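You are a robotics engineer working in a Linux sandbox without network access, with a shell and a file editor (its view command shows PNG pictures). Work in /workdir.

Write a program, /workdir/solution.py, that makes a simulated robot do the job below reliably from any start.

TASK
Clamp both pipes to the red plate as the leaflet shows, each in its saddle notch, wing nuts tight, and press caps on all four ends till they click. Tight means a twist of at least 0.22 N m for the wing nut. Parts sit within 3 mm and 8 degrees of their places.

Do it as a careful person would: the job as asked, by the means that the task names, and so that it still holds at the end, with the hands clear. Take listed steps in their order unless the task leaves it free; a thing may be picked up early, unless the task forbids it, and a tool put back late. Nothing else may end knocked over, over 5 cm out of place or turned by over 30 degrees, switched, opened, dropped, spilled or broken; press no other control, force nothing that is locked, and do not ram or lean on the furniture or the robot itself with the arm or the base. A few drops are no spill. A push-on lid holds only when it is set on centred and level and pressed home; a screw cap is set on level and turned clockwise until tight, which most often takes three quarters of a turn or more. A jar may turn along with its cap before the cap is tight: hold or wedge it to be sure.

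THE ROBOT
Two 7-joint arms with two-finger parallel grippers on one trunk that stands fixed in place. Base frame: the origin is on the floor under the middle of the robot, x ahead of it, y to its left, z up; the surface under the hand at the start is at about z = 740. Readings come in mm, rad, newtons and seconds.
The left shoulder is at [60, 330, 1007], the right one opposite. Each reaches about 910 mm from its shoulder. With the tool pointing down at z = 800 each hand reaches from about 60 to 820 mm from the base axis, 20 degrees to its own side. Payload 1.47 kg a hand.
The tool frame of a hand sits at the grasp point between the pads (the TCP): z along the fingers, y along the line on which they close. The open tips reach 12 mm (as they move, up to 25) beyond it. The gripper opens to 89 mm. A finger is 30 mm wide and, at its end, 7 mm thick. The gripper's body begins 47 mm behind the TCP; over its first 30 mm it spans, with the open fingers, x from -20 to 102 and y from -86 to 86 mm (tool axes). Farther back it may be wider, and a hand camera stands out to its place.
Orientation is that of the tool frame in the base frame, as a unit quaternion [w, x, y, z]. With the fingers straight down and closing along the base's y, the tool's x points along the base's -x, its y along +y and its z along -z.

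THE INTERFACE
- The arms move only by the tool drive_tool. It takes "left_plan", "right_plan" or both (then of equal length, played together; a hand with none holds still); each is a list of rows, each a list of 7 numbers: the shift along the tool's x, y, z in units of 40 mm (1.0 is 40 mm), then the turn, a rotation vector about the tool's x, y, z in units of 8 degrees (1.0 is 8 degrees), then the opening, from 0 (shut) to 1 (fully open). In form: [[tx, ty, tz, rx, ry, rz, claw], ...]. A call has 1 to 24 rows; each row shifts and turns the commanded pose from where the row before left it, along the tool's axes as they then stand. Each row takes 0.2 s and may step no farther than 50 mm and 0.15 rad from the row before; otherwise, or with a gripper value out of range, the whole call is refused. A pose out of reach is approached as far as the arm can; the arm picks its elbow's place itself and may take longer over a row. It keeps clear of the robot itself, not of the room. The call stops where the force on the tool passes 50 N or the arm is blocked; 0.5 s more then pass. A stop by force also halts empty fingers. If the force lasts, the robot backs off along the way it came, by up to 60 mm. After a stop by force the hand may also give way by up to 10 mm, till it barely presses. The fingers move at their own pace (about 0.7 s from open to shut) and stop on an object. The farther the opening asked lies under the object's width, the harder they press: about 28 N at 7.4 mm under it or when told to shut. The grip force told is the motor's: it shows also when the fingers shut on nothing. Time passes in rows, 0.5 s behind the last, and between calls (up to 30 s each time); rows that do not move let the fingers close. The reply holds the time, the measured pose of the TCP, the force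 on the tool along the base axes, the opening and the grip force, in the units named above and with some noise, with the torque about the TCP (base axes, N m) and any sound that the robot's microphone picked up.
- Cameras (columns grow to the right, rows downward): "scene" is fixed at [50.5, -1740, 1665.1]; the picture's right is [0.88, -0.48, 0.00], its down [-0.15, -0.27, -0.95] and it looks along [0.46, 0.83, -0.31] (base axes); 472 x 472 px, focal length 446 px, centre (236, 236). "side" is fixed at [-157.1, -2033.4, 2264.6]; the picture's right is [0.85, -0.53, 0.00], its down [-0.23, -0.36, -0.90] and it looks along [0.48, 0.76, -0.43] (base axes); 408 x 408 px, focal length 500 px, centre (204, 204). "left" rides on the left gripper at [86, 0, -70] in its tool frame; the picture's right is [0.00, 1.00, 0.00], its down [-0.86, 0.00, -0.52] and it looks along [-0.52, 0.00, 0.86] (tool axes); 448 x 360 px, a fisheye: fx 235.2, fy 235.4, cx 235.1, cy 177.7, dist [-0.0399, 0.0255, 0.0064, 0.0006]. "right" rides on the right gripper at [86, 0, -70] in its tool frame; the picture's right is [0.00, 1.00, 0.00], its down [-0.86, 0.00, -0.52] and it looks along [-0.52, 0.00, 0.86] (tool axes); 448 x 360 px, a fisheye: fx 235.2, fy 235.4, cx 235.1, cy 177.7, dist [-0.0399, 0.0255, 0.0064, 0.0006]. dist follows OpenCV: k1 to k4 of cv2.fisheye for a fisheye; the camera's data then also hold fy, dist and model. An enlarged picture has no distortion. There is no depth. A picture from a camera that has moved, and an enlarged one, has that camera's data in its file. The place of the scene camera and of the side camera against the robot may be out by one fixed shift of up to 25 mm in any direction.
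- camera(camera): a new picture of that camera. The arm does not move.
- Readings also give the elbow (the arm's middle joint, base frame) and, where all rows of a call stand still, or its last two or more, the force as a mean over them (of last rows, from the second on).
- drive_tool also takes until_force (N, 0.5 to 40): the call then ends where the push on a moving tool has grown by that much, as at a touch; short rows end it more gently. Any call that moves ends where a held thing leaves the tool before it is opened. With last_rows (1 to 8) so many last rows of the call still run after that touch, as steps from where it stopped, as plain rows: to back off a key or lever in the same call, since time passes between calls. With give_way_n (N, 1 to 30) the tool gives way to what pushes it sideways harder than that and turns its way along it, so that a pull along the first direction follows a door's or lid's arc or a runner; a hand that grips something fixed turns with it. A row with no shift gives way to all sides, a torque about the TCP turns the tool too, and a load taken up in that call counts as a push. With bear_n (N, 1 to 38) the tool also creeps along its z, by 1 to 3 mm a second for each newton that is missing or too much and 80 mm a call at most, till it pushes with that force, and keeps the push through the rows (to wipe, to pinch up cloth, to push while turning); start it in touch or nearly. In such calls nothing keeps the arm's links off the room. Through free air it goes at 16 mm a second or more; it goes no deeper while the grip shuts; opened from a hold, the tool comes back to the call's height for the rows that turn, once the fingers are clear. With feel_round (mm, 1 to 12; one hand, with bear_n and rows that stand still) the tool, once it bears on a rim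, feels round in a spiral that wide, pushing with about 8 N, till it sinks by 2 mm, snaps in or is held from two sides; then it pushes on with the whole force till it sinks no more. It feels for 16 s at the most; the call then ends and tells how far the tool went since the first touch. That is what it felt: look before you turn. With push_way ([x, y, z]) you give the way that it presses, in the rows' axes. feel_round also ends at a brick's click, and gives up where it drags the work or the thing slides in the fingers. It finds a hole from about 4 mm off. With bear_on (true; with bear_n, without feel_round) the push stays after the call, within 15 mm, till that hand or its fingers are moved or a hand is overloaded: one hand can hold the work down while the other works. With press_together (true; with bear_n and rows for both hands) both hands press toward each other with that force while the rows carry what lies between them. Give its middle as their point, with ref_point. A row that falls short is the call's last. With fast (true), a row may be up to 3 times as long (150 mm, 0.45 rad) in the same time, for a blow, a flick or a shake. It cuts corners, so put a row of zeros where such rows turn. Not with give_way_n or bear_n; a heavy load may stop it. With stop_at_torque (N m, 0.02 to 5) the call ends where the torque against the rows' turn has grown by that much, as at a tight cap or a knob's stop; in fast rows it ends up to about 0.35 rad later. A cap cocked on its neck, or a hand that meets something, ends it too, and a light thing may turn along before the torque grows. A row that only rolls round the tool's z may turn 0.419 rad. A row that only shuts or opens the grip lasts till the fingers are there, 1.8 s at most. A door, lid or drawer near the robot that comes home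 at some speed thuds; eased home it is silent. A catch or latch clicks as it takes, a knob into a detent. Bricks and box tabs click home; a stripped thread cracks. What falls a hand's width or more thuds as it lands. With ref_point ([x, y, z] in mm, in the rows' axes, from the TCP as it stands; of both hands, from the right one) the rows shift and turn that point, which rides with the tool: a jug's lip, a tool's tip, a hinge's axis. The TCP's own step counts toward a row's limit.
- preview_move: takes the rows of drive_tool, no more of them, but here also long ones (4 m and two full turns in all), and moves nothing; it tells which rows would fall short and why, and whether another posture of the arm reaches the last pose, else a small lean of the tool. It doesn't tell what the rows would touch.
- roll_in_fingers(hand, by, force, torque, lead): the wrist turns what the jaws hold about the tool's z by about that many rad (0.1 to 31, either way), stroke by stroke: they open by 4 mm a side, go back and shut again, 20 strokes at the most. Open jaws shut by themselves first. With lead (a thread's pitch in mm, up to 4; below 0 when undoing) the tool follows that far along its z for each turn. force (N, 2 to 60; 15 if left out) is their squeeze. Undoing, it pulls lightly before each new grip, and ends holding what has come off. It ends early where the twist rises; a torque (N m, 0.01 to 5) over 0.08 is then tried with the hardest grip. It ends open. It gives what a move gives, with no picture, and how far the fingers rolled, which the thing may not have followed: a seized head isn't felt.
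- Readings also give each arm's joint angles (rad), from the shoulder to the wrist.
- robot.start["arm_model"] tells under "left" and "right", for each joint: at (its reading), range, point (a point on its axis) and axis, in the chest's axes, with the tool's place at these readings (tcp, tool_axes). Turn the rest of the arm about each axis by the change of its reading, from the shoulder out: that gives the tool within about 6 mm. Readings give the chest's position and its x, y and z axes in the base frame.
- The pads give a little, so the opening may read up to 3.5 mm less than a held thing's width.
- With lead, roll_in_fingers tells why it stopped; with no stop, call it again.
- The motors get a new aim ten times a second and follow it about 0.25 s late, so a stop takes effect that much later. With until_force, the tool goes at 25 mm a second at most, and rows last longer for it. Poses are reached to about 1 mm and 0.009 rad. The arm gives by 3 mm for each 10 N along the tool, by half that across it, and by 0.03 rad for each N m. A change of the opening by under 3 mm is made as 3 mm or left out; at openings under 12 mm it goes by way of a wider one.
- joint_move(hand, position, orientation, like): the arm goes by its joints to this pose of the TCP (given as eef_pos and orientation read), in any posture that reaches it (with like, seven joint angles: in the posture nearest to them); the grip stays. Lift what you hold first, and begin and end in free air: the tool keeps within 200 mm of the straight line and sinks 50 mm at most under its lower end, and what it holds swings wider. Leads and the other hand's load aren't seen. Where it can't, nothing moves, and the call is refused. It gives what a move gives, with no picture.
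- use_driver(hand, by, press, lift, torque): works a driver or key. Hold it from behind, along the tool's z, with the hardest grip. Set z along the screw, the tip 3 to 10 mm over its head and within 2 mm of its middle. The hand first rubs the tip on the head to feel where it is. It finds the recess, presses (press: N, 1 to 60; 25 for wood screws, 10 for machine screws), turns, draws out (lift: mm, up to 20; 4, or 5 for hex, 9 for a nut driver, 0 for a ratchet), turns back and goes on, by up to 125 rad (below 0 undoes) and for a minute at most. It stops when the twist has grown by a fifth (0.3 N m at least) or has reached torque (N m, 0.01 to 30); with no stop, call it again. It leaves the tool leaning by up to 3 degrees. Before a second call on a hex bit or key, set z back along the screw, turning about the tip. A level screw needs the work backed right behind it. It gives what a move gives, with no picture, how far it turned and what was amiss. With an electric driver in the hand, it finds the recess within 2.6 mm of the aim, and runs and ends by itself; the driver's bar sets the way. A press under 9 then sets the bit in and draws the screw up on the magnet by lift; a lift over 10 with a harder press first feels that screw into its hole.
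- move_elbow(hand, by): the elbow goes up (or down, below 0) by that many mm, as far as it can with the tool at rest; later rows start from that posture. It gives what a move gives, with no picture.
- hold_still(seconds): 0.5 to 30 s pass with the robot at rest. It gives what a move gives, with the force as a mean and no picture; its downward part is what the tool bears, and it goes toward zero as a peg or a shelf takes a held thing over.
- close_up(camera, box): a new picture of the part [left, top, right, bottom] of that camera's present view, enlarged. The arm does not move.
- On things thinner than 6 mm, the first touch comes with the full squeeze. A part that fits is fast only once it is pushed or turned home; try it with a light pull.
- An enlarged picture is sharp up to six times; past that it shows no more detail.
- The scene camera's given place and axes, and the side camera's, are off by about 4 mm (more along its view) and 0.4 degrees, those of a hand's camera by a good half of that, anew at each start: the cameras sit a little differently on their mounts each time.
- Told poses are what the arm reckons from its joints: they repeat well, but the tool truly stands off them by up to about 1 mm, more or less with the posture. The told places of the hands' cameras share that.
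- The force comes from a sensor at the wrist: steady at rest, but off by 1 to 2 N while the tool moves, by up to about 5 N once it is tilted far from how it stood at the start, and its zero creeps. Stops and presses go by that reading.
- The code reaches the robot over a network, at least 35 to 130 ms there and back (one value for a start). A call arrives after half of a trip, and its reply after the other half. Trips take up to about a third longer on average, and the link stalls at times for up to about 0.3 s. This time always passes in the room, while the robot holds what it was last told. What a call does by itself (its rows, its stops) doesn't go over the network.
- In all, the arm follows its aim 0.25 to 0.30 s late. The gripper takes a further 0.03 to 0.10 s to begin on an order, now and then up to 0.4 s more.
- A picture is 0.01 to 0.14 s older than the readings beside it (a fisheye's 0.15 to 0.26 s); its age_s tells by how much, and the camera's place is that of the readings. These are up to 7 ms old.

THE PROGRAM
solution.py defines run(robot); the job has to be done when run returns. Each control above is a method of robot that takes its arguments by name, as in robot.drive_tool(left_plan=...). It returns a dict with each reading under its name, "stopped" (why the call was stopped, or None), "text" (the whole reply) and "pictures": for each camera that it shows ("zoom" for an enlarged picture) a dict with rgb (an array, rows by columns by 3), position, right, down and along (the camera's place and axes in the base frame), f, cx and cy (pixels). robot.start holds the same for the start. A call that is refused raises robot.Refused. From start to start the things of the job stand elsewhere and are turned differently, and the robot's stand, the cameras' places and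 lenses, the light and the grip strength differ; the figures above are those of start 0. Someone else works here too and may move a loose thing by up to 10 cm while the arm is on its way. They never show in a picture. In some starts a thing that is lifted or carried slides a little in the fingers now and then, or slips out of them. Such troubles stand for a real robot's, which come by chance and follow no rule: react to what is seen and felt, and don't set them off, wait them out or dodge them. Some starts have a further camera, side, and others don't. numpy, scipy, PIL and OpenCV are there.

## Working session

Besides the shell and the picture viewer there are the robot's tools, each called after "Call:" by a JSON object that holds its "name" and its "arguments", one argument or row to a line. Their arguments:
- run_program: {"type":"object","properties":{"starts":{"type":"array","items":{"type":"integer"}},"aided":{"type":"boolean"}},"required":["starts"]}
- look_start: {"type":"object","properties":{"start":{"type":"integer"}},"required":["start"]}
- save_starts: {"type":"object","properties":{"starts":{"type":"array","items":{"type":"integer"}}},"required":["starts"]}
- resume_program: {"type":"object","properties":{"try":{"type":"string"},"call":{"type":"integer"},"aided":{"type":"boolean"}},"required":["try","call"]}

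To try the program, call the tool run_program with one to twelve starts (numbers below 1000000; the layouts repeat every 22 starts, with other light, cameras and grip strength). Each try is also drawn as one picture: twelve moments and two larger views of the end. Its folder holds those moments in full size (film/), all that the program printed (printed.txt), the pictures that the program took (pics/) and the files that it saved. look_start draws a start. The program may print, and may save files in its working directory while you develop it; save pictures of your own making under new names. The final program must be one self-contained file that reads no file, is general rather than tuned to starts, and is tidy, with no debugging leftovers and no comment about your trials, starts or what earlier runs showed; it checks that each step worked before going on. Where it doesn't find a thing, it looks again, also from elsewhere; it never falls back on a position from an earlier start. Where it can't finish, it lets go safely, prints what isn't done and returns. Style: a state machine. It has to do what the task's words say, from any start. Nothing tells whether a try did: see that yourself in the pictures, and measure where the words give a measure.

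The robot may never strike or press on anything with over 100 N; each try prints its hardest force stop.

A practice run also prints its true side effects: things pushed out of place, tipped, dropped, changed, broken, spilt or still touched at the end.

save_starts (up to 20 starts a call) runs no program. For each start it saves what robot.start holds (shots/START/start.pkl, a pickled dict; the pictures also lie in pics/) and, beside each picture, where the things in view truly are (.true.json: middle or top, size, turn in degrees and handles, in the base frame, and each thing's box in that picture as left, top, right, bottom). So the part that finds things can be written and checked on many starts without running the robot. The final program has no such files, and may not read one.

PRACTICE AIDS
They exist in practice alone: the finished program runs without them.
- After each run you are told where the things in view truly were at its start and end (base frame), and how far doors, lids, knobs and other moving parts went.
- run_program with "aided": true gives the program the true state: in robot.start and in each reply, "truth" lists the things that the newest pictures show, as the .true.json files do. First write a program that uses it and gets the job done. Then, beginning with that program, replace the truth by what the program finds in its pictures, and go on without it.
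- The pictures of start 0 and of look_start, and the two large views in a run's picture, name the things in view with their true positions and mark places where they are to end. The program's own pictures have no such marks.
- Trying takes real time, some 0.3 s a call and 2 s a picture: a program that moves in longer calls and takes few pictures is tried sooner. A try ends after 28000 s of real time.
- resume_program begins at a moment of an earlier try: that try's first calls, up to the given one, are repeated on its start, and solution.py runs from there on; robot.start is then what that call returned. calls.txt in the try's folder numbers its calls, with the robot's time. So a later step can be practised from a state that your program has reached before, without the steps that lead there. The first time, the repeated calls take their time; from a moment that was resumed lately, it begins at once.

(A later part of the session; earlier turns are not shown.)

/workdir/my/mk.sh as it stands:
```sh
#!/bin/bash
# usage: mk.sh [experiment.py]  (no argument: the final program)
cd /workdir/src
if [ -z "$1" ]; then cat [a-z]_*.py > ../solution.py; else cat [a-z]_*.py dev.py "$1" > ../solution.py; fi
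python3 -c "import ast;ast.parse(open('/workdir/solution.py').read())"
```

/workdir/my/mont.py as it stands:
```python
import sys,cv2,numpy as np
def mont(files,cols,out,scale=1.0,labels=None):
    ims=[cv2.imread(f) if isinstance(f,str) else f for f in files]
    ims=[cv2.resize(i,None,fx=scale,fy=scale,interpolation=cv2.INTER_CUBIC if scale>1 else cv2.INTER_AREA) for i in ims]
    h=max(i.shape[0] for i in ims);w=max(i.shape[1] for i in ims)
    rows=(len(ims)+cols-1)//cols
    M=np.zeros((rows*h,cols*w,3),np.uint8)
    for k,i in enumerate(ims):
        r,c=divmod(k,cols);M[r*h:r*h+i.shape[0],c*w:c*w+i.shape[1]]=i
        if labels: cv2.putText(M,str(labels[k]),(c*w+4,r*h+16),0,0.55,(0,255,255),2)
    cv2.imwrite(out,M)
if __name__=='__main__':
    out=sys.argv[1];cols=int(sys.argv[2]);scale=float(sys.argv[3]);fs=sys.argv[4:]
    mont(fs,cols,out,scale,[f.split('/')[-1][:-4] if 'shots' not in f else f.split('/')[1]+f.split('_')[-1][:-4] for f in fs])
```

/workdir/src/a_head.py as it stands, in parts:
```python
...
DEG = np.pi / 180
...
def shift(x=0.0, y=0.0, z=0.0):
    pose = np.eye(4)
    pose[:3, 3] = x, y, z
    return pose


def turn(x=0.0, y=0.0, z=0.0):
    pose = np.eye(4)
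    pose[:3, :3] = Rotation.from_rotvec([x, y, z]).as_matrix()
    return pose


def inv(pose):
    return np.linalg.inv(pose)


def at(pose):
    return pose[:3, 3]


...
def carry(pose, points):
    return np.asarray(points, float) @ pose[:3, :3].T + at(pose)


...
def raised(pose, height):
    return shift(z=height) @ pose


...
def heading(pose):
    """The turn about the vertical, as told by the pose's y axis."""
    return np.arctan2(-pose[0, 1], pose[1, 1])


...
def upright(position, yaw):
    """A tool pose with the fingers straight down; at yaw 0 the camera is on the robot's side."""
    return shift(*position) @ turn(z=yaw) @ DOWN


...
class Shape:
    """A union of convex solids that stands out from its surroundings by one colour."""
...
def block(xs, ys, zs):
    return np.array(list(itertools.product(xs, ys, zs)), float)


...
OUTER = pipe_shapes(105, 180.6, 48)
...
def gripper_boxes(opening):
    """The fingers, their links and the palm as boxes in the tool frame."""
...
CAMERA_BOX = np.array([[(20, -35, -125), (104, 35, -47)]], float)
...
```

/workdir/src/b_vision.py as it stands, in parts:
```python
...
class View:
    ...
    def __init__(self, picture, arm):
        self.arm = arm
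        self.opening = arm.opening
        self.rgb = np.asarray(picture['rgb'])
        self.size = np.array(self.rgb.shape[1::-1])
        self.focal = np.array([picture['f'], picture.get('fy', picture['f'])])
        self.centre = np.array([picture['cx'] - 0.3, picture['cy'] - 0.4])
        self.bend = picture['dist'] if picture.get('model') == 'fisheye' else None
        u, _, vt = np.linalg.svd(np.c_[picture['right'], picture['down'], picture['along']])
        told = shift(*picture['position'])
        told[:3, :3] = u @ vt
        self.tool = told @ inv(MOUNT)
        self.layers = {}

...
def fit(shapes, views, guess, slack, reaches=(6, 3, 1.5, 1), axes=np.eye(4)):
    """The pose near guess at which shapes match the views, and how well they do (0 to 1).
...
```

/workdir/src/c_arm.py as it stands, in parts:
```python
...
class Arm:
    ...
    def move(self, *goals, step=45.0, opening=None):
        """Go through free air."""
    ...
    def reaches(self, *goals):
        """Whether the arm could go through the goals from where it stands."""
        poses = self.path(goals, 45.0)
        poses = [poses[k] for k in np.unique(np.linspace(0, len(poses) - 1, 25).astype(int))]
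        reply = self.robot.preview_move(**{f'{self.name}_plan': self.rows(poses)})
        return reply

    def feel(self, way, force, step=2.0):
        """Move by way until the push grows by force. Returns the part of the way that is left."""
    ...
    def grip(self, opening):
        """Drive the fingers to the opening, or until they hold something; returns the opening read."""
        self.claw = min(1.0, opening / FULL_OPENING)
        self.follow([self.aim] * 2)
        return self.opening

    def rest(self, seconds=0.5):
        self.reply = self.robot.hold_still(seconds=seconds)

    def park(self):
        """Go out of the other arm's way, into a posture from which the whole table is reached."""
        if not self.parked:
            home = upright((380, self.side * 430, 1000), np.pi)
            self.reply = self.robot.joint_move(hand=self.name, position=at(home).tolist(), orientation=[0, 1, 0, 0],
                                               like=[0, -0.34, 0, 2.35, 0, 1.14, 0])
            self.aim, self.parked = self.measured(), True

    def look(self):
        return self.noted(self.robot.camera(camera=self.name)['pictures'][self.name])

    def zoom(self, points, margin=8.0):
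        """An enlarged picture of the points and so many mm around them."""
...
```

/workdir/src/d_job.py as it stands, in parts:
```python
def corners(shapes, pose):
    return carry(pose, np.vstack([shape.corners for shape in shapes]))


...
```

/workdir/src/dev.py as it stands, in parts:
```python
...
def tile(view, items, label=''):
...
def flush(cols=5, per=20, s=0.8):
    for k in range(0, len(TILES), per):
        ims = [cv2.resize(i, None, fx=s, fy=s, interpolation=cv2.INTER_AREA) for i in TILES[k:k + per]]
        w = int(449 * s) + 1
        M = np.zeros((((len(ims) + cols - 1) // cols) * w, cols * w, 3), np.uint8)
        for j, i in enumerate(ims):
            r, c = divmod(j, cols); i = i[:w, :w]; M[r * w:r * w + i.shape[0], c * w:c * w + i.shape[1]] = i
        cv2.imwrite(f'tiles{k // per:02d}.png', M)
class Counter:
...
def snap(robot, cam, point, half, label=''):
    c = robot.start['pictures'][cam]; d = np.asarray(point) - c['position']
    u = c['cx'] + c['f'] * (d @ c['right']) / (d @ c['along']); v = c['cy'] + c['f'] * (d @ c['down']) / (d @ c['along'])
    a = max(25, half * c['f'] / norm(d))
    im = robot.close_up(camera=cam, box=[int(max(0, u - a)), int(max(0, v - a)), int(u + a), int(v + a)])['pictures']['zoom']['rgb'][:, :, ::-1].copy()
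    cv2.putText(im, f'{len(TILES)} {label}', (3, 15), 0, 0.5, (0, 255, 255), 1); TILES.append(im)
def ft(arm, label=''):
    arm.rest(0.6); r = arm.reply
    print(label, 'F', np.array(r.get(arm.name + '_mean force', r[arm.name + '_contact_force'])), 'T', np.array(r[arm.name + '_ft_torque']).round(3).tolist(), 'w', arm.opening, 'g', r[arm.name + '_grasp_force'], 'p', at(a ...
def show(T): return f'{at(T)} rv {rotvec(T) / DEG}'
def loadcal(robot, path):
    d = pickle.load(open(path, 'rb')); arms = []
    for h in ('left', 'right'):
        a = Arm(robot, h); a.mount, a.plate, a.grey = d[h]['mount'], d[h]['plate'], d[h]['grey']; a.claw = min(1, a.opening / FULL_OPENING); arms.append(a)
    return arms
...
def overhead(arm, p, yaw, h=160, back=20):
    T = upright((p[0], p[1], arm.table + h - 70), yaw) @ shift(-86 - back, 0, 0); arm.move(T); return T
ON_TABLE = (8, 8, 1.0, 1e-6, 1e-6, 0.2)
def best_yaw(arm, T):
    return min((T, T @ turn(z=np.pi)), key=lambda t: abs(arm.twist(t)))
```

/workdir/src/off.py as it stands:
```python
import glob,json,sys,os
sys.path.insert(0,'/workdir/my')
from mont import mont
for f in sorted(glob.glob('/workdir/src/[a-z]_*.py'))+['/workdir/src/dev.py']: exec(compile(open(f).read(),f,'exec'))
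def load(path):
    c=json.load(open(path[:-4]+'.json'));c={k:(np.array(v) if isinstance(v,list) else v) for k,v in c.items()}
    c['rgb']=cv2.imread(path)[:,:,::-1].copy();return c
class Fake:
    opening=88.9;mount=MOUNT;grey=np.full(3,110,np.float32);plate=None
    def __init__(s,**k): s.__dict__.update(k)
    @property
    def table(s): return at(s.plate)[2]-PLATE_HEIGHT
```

View /workdir/runs/011_start0/tiles00.png

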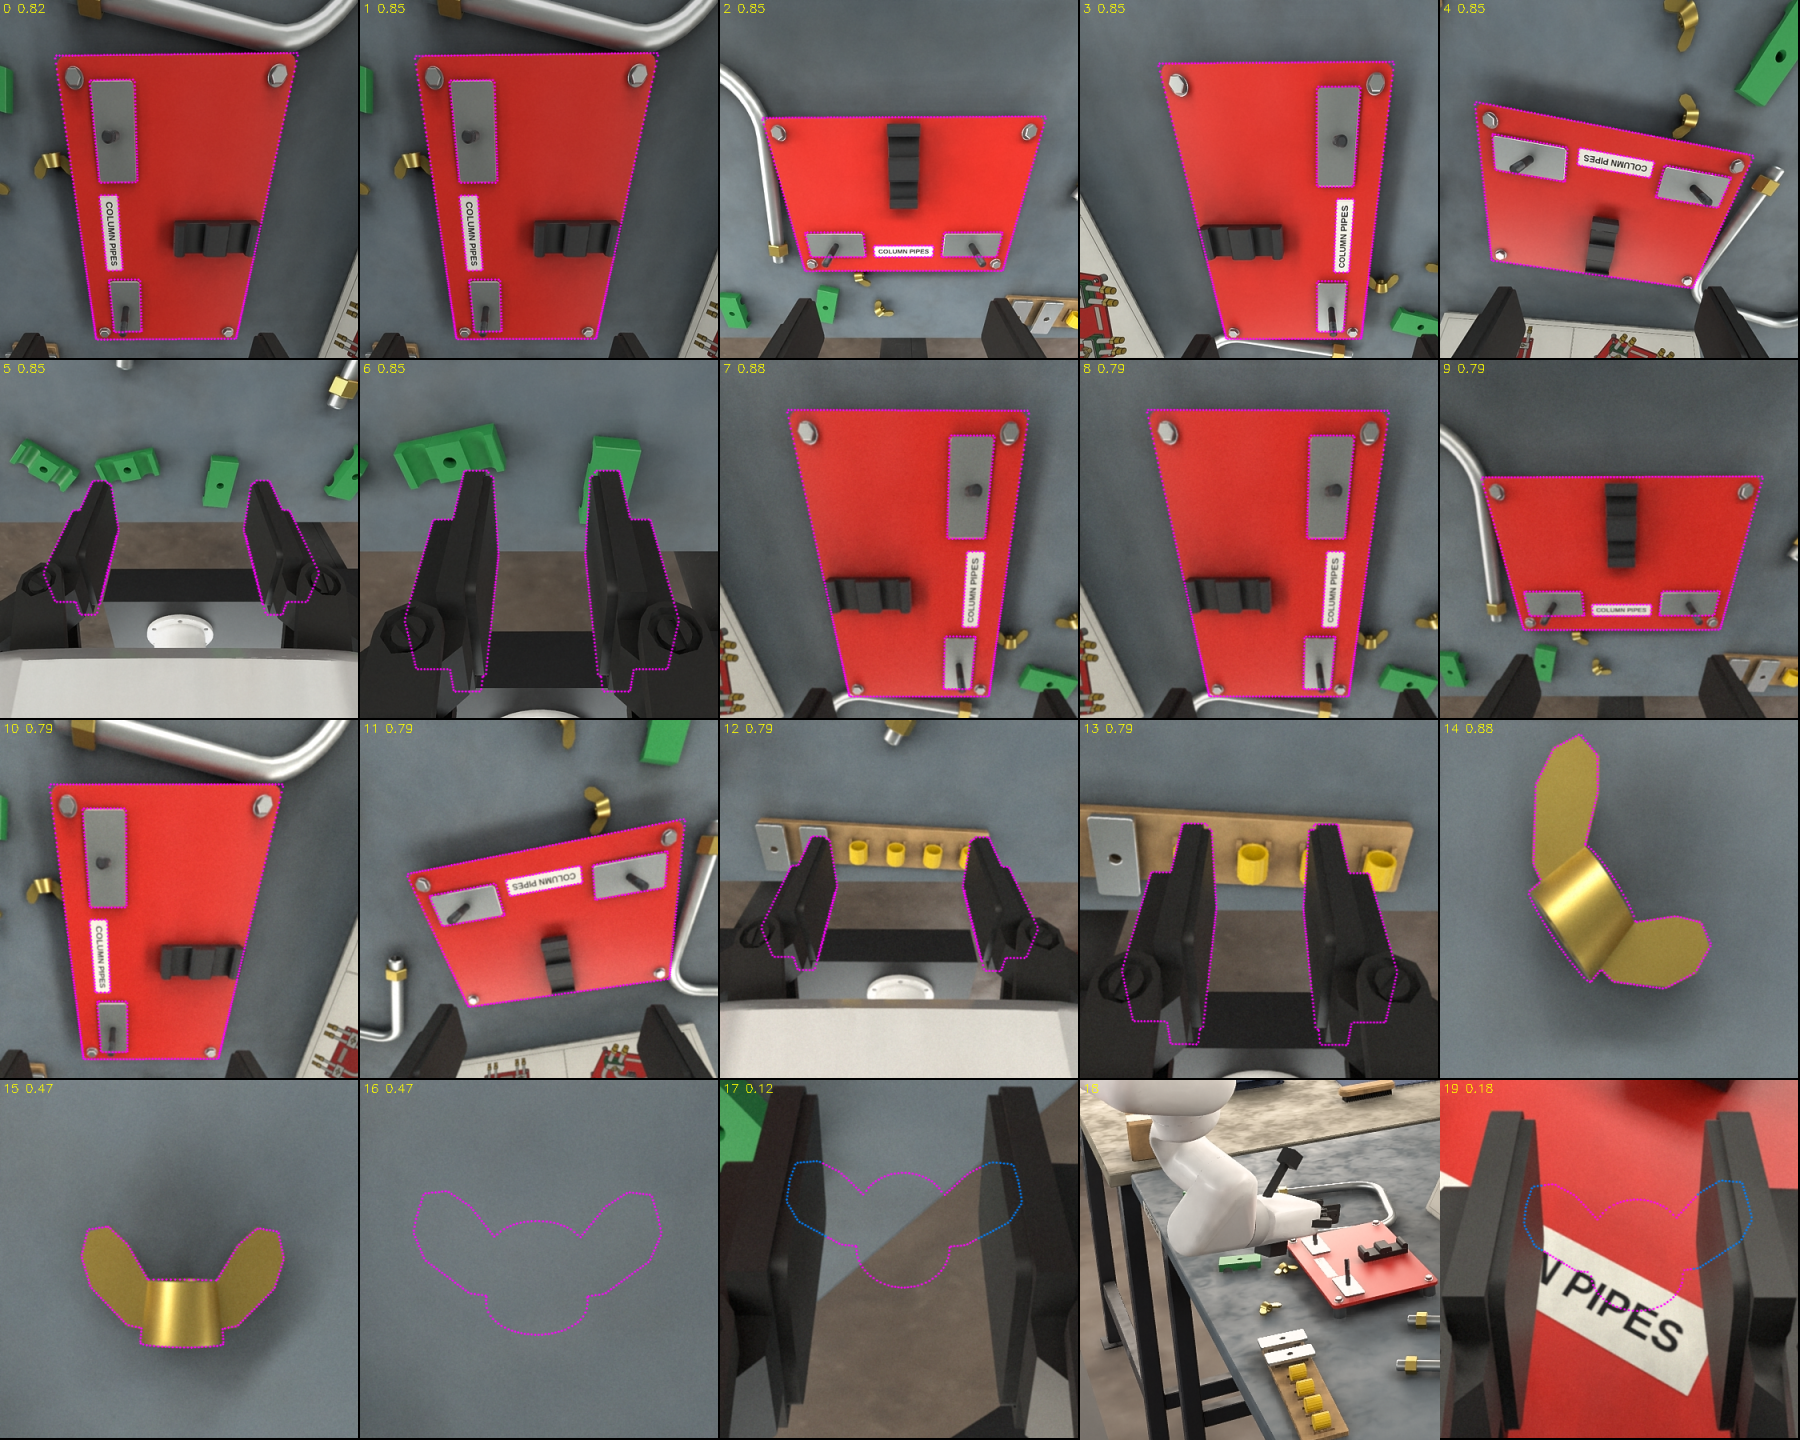

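View /workdir/runs/011_start0/tiles01.png

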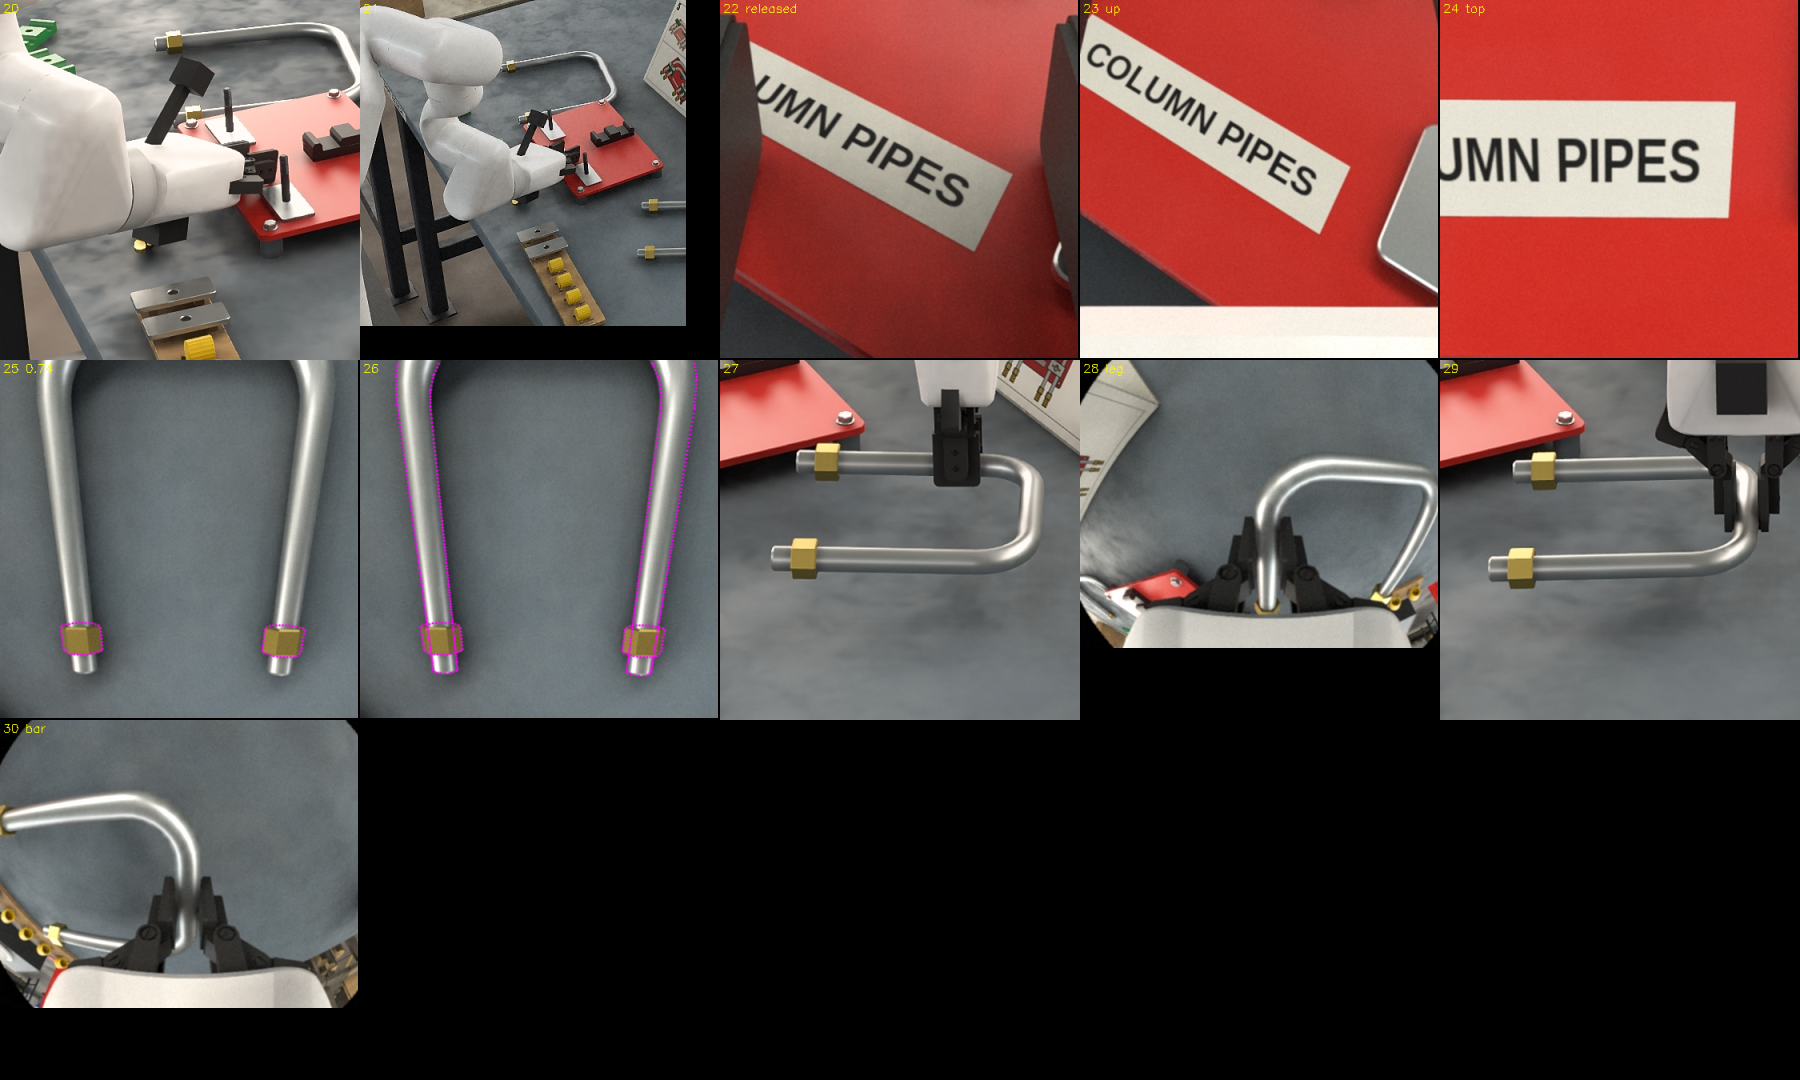

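```bash
cd /workdir/src; cat > x3.py <<'E'
def run(robot):
    robot = Counter(robot)
    try:
        L, R = loadcal(robot, '/workdir/runs/011_start0/cal.pkl')
        R.park(); L.park()
        out = {}
        # the left camera looks at the right hand from the side
        R.move(upright((450, -130, 1000), np.pi), opening=40)
        L.move(upright((450, 330, 1060), np.pi / 2 * 3)); 
        W = shift(450, 190, 1040) @ turn(x=-50 * DEG) @ upright((0, 0, 0), np.pi / 2) 
        print(L.reaches(W)['text'])
        try:
            L.move(upright((450, 330, 1060), np.pi / 2), W)
        except Trouble as e: print(e)
        tile(L.look(), [], 'l')
        for yaw in (180, 90):
            R.move(upright((450, -130, 1000), yaw * DEG))
            v = L.zoom(carry(R.aim, block((-100, 100), (0,), (-280, 30))), 10)
            tile(v, [(Shape('dark', [block(*b.T)]), inv(v.pose) @ R.aim) for b in np.r_[gripper_boxes(40), CAMERA_BOX]]); tile(v, [])
            v.arm = None; out[yaw] = (v.rgb, v.tool @ L.mount, v.focal, v.centre, R.aim)
        pickle.dump(out, open('side.pkl', 'wb'))
        L.move(upright((450, 330, 1060), np.pi)); R.parked = L.parked = False; R.park(); L.park()
        arm = L
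        A, B = np.array([546, 172.]), np.array([586, 378.8]); d = B - A
        P = shift(*(A + B) / 2, arm.table + 11) @ turn(z=np.arctan2(d[1], d[0]) - np.pi / 2) @ turn(y=.95 * DEG)
        overhead(arm, carry(P, (130, 0, 0)), heading(P) + np.pi, 300); v = arm.zoom(corners(OUTER, P))
        P, s = fit(OUTER[:1], [v], P, ON_TABLE); print('pipe', s, show(P)); tile(v, [(sh, inv(v.pose) @ P) for sh in OUTER])
        for name, G in (('leg', P @ shift(105, 105, 0)), ('bar', P @ shift(180.6, 33, 0) @ turn(z=np.pi / 2))):
            G = best_yaw(arm, upright((*at(G)[:2], arm.table + 2 + 25), heading(G)))
            arm.move(raised(G, 110), raised(G, 40), opening=30); v = arm.look(); tile(v, [(sh, inv(v.pose) @ P) for sh in OUTER]); ft(arm, 'free'); print(arm.feel((0, 0, -40), 6, 4))
            for w in (0, 12):
                print(arm.grip(w)); ft(arm, 'grip')
                arm.move(raised(G, 40), step=10); ft(arm, name); arm.rest(3)
                snap(robot, 'scene', carry(P, (70, 0, 30)), 170); v = arm.look(); tile(v, [(sh, inv(v.pose) @ raised(P, 40)) for sh in OUTER])
                print(arm.feel((0, 0, -40), 8, 3)); arm.grip(30)
            arm.move(raised(G, 110))
    finally:
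        flush()
E
bash /workdir/my/mk.sh x3.py
```

```text
(no output)
```

Call:
{"name": "run_program", "arguments": {
  "starts": [0]
}}

```text
start 0: the program ran to its end; ended at 111 s after 63 calls; force stops 0; side effects: none; picture: runs/012_start0/film.png
truly, at the start (base frame, mm): 
truly, at the end (base frame, mm): 
every row is in reach
pipe 0.6956521739130435 [566.78 274.81 752.18] rv [  0.09   0.95 -10.6 ]
free F [ 0.06 -0.03 -0.01] T [0.0, 0.01, -0.02] w 30.1 g 0.0 p [689.5 358.8 808. ]
0.0
16.1
grip F [-0.06  0.08  0.36] T [-0.05, -0.24, -0.11] w 16.1 g 28.2 p [689.5 358.7 767.5]
leg F [ 0.34  0.66 -1.9 ] T [0.05, -0.03, 0.05] w 16.1 g 27.6 p [689.5 358.4 807.3]
0.0
16.1
grip F [-0.09 -0.09  0.37] T [0.08, -0.17, 0.01] w 16.1 g 18.3 p [689.6 357.8 767. ]
leg F [ 0.    0.45 -1.99] T [0.02, -0.03, -0.05] w 16.1 g 18.1 p [690.  358.2 807.1]
0.0
free F [ 0.12  0.01 -0.25] T [0.01, 0.01, -0.02] w 30.4 g 0.0 p [751.8 273.3 805.4]
0.0
16.1
grip F [-0.46  0.12  0.5 ] T [-0.03, -0.02, -0.02] w 16.1 g 28.4 p [751.4 273.  766.2]
bar F [ 0.32 -0.05 -1.58] T [-0.14, 0.07, 0.04] w 16.1 g 27.5 p [750.6 273.4 806.9]
0.0
16.1
grip F [-0.49 -0.02  0.37] T [0.02, 0.02, -0.03] w 16.1 g 17.3 p [750.1 273.3 765.5]
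bar F [-0.29 -0.17 -2.41] T [-0.02, -0.05, -0.04] w 16.1 g 18.0 p [750.9 273.5 805.4]
0.0
```

View /workdir/runs/012_start0/tiles00.png

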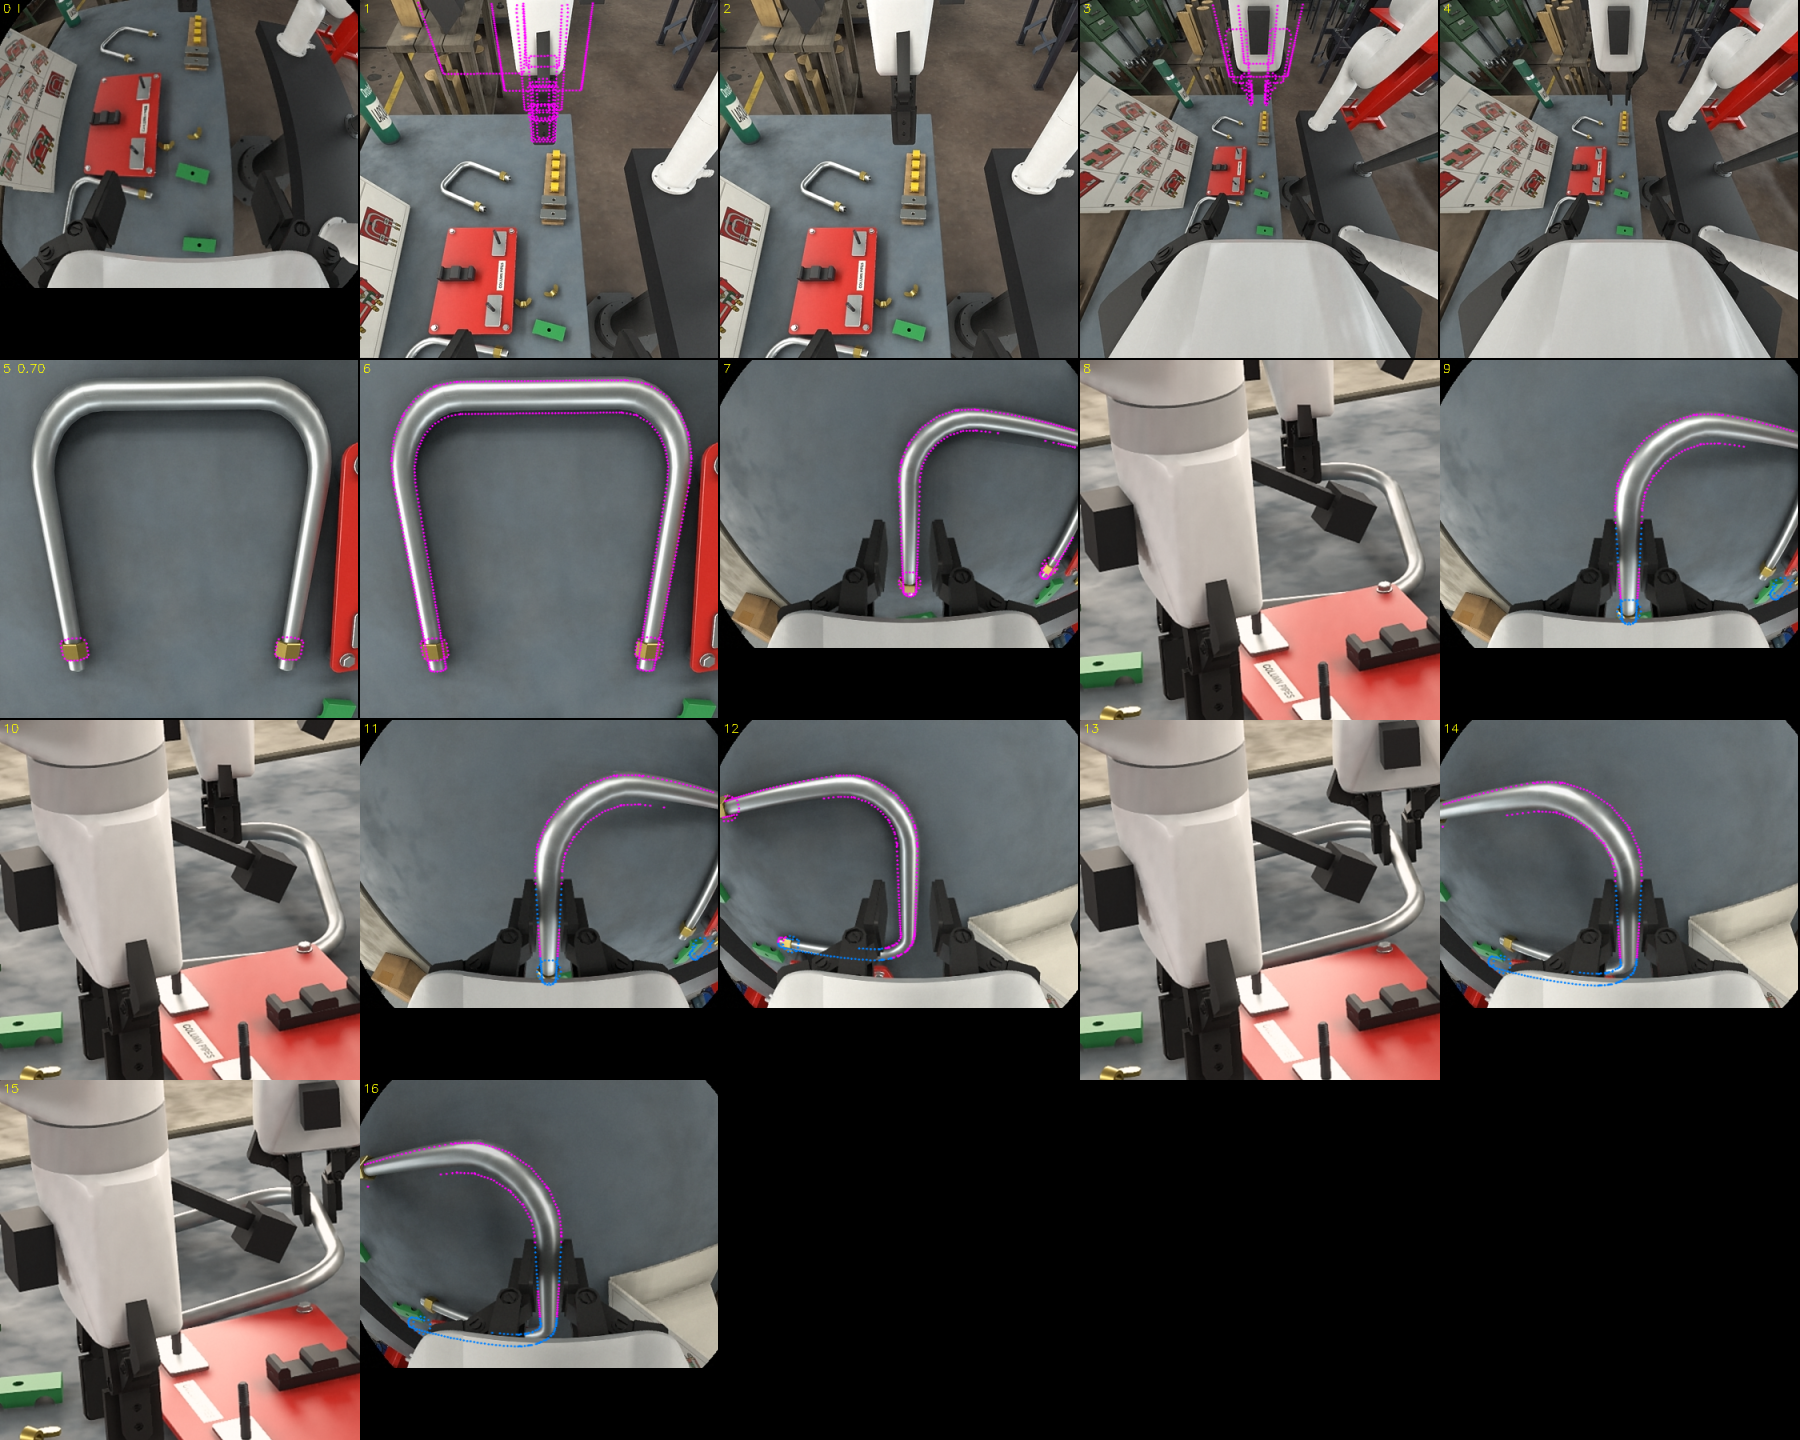

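```bash
cd /workdir/src; cat > t.py <<'E'
exec(open('off.py').read())
d=pickle.load(open('/workdir/runs/012_start0/side.pkl','rb'))
ims=[]
def ortho_tool(rgb,pose,f,c,T,axis,off):
    A,Z=np.meshgrid(np.arange(-120,120,.4),np.arange(-300,40,.4))
    P=np.c_[A.ravel(),np.full(A.size,off),Z.ravel()] if axis=='x' else np.c_[np.full(A.size,off),A.ravel(),Z.ravel()]
    q=carry(inv(pose)@T,P);uv=(c+f*q[:,:2]/q[:,2:]).reshape(*A.shape,2).astype(np.float32)
    im=cv2.remap(rgb[:,:,::-1],uv,None,cv2.INTER_CUBIC).copy()
    for k in range(-120,120,20): cv2.line(im,(int((k+120)/.4),0),(int((k+120)/.4),850),(0,255,255),1);cv2.putText(im,str(k),(int((k+120)/.4),845),0,.4,(0,255,255))
    for k in range(-300,40,20): cv2.line(im,(0,int((k+300)/.4)),(600,int((k+300)/.4)),(0,255,255),1);cv2.putText(im,str(k),(0,int((k+300)/.4)),0,.4,(0,255,255))
    return im
ims=[ortho_tool(*d[180],'x',0),ortho_tool(*d[90],'y',-55)]
# scene camera view of the parked right hand
fs=sorted(glob.glob('/workdir/runs/012_start0/pics/*zoom.png'));c=[load(f) for f in fs];c=[x for x in c if x['position'][1]<-1000][0]
P=shift(*c['position']);P[:3,:3]=np.c_[c['right'],c['down'],c['along']]
ims.append(ortho_tool(c['rgb'],P,np.array([c['f']]*2),np.array([c['cx'],c['cy']]),upright((380,-430,1000),np.pi),'x',0))
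mont(ims,3,'/workdir/my/a.png')
E
python3 t.py
```

```text
(no output)
```

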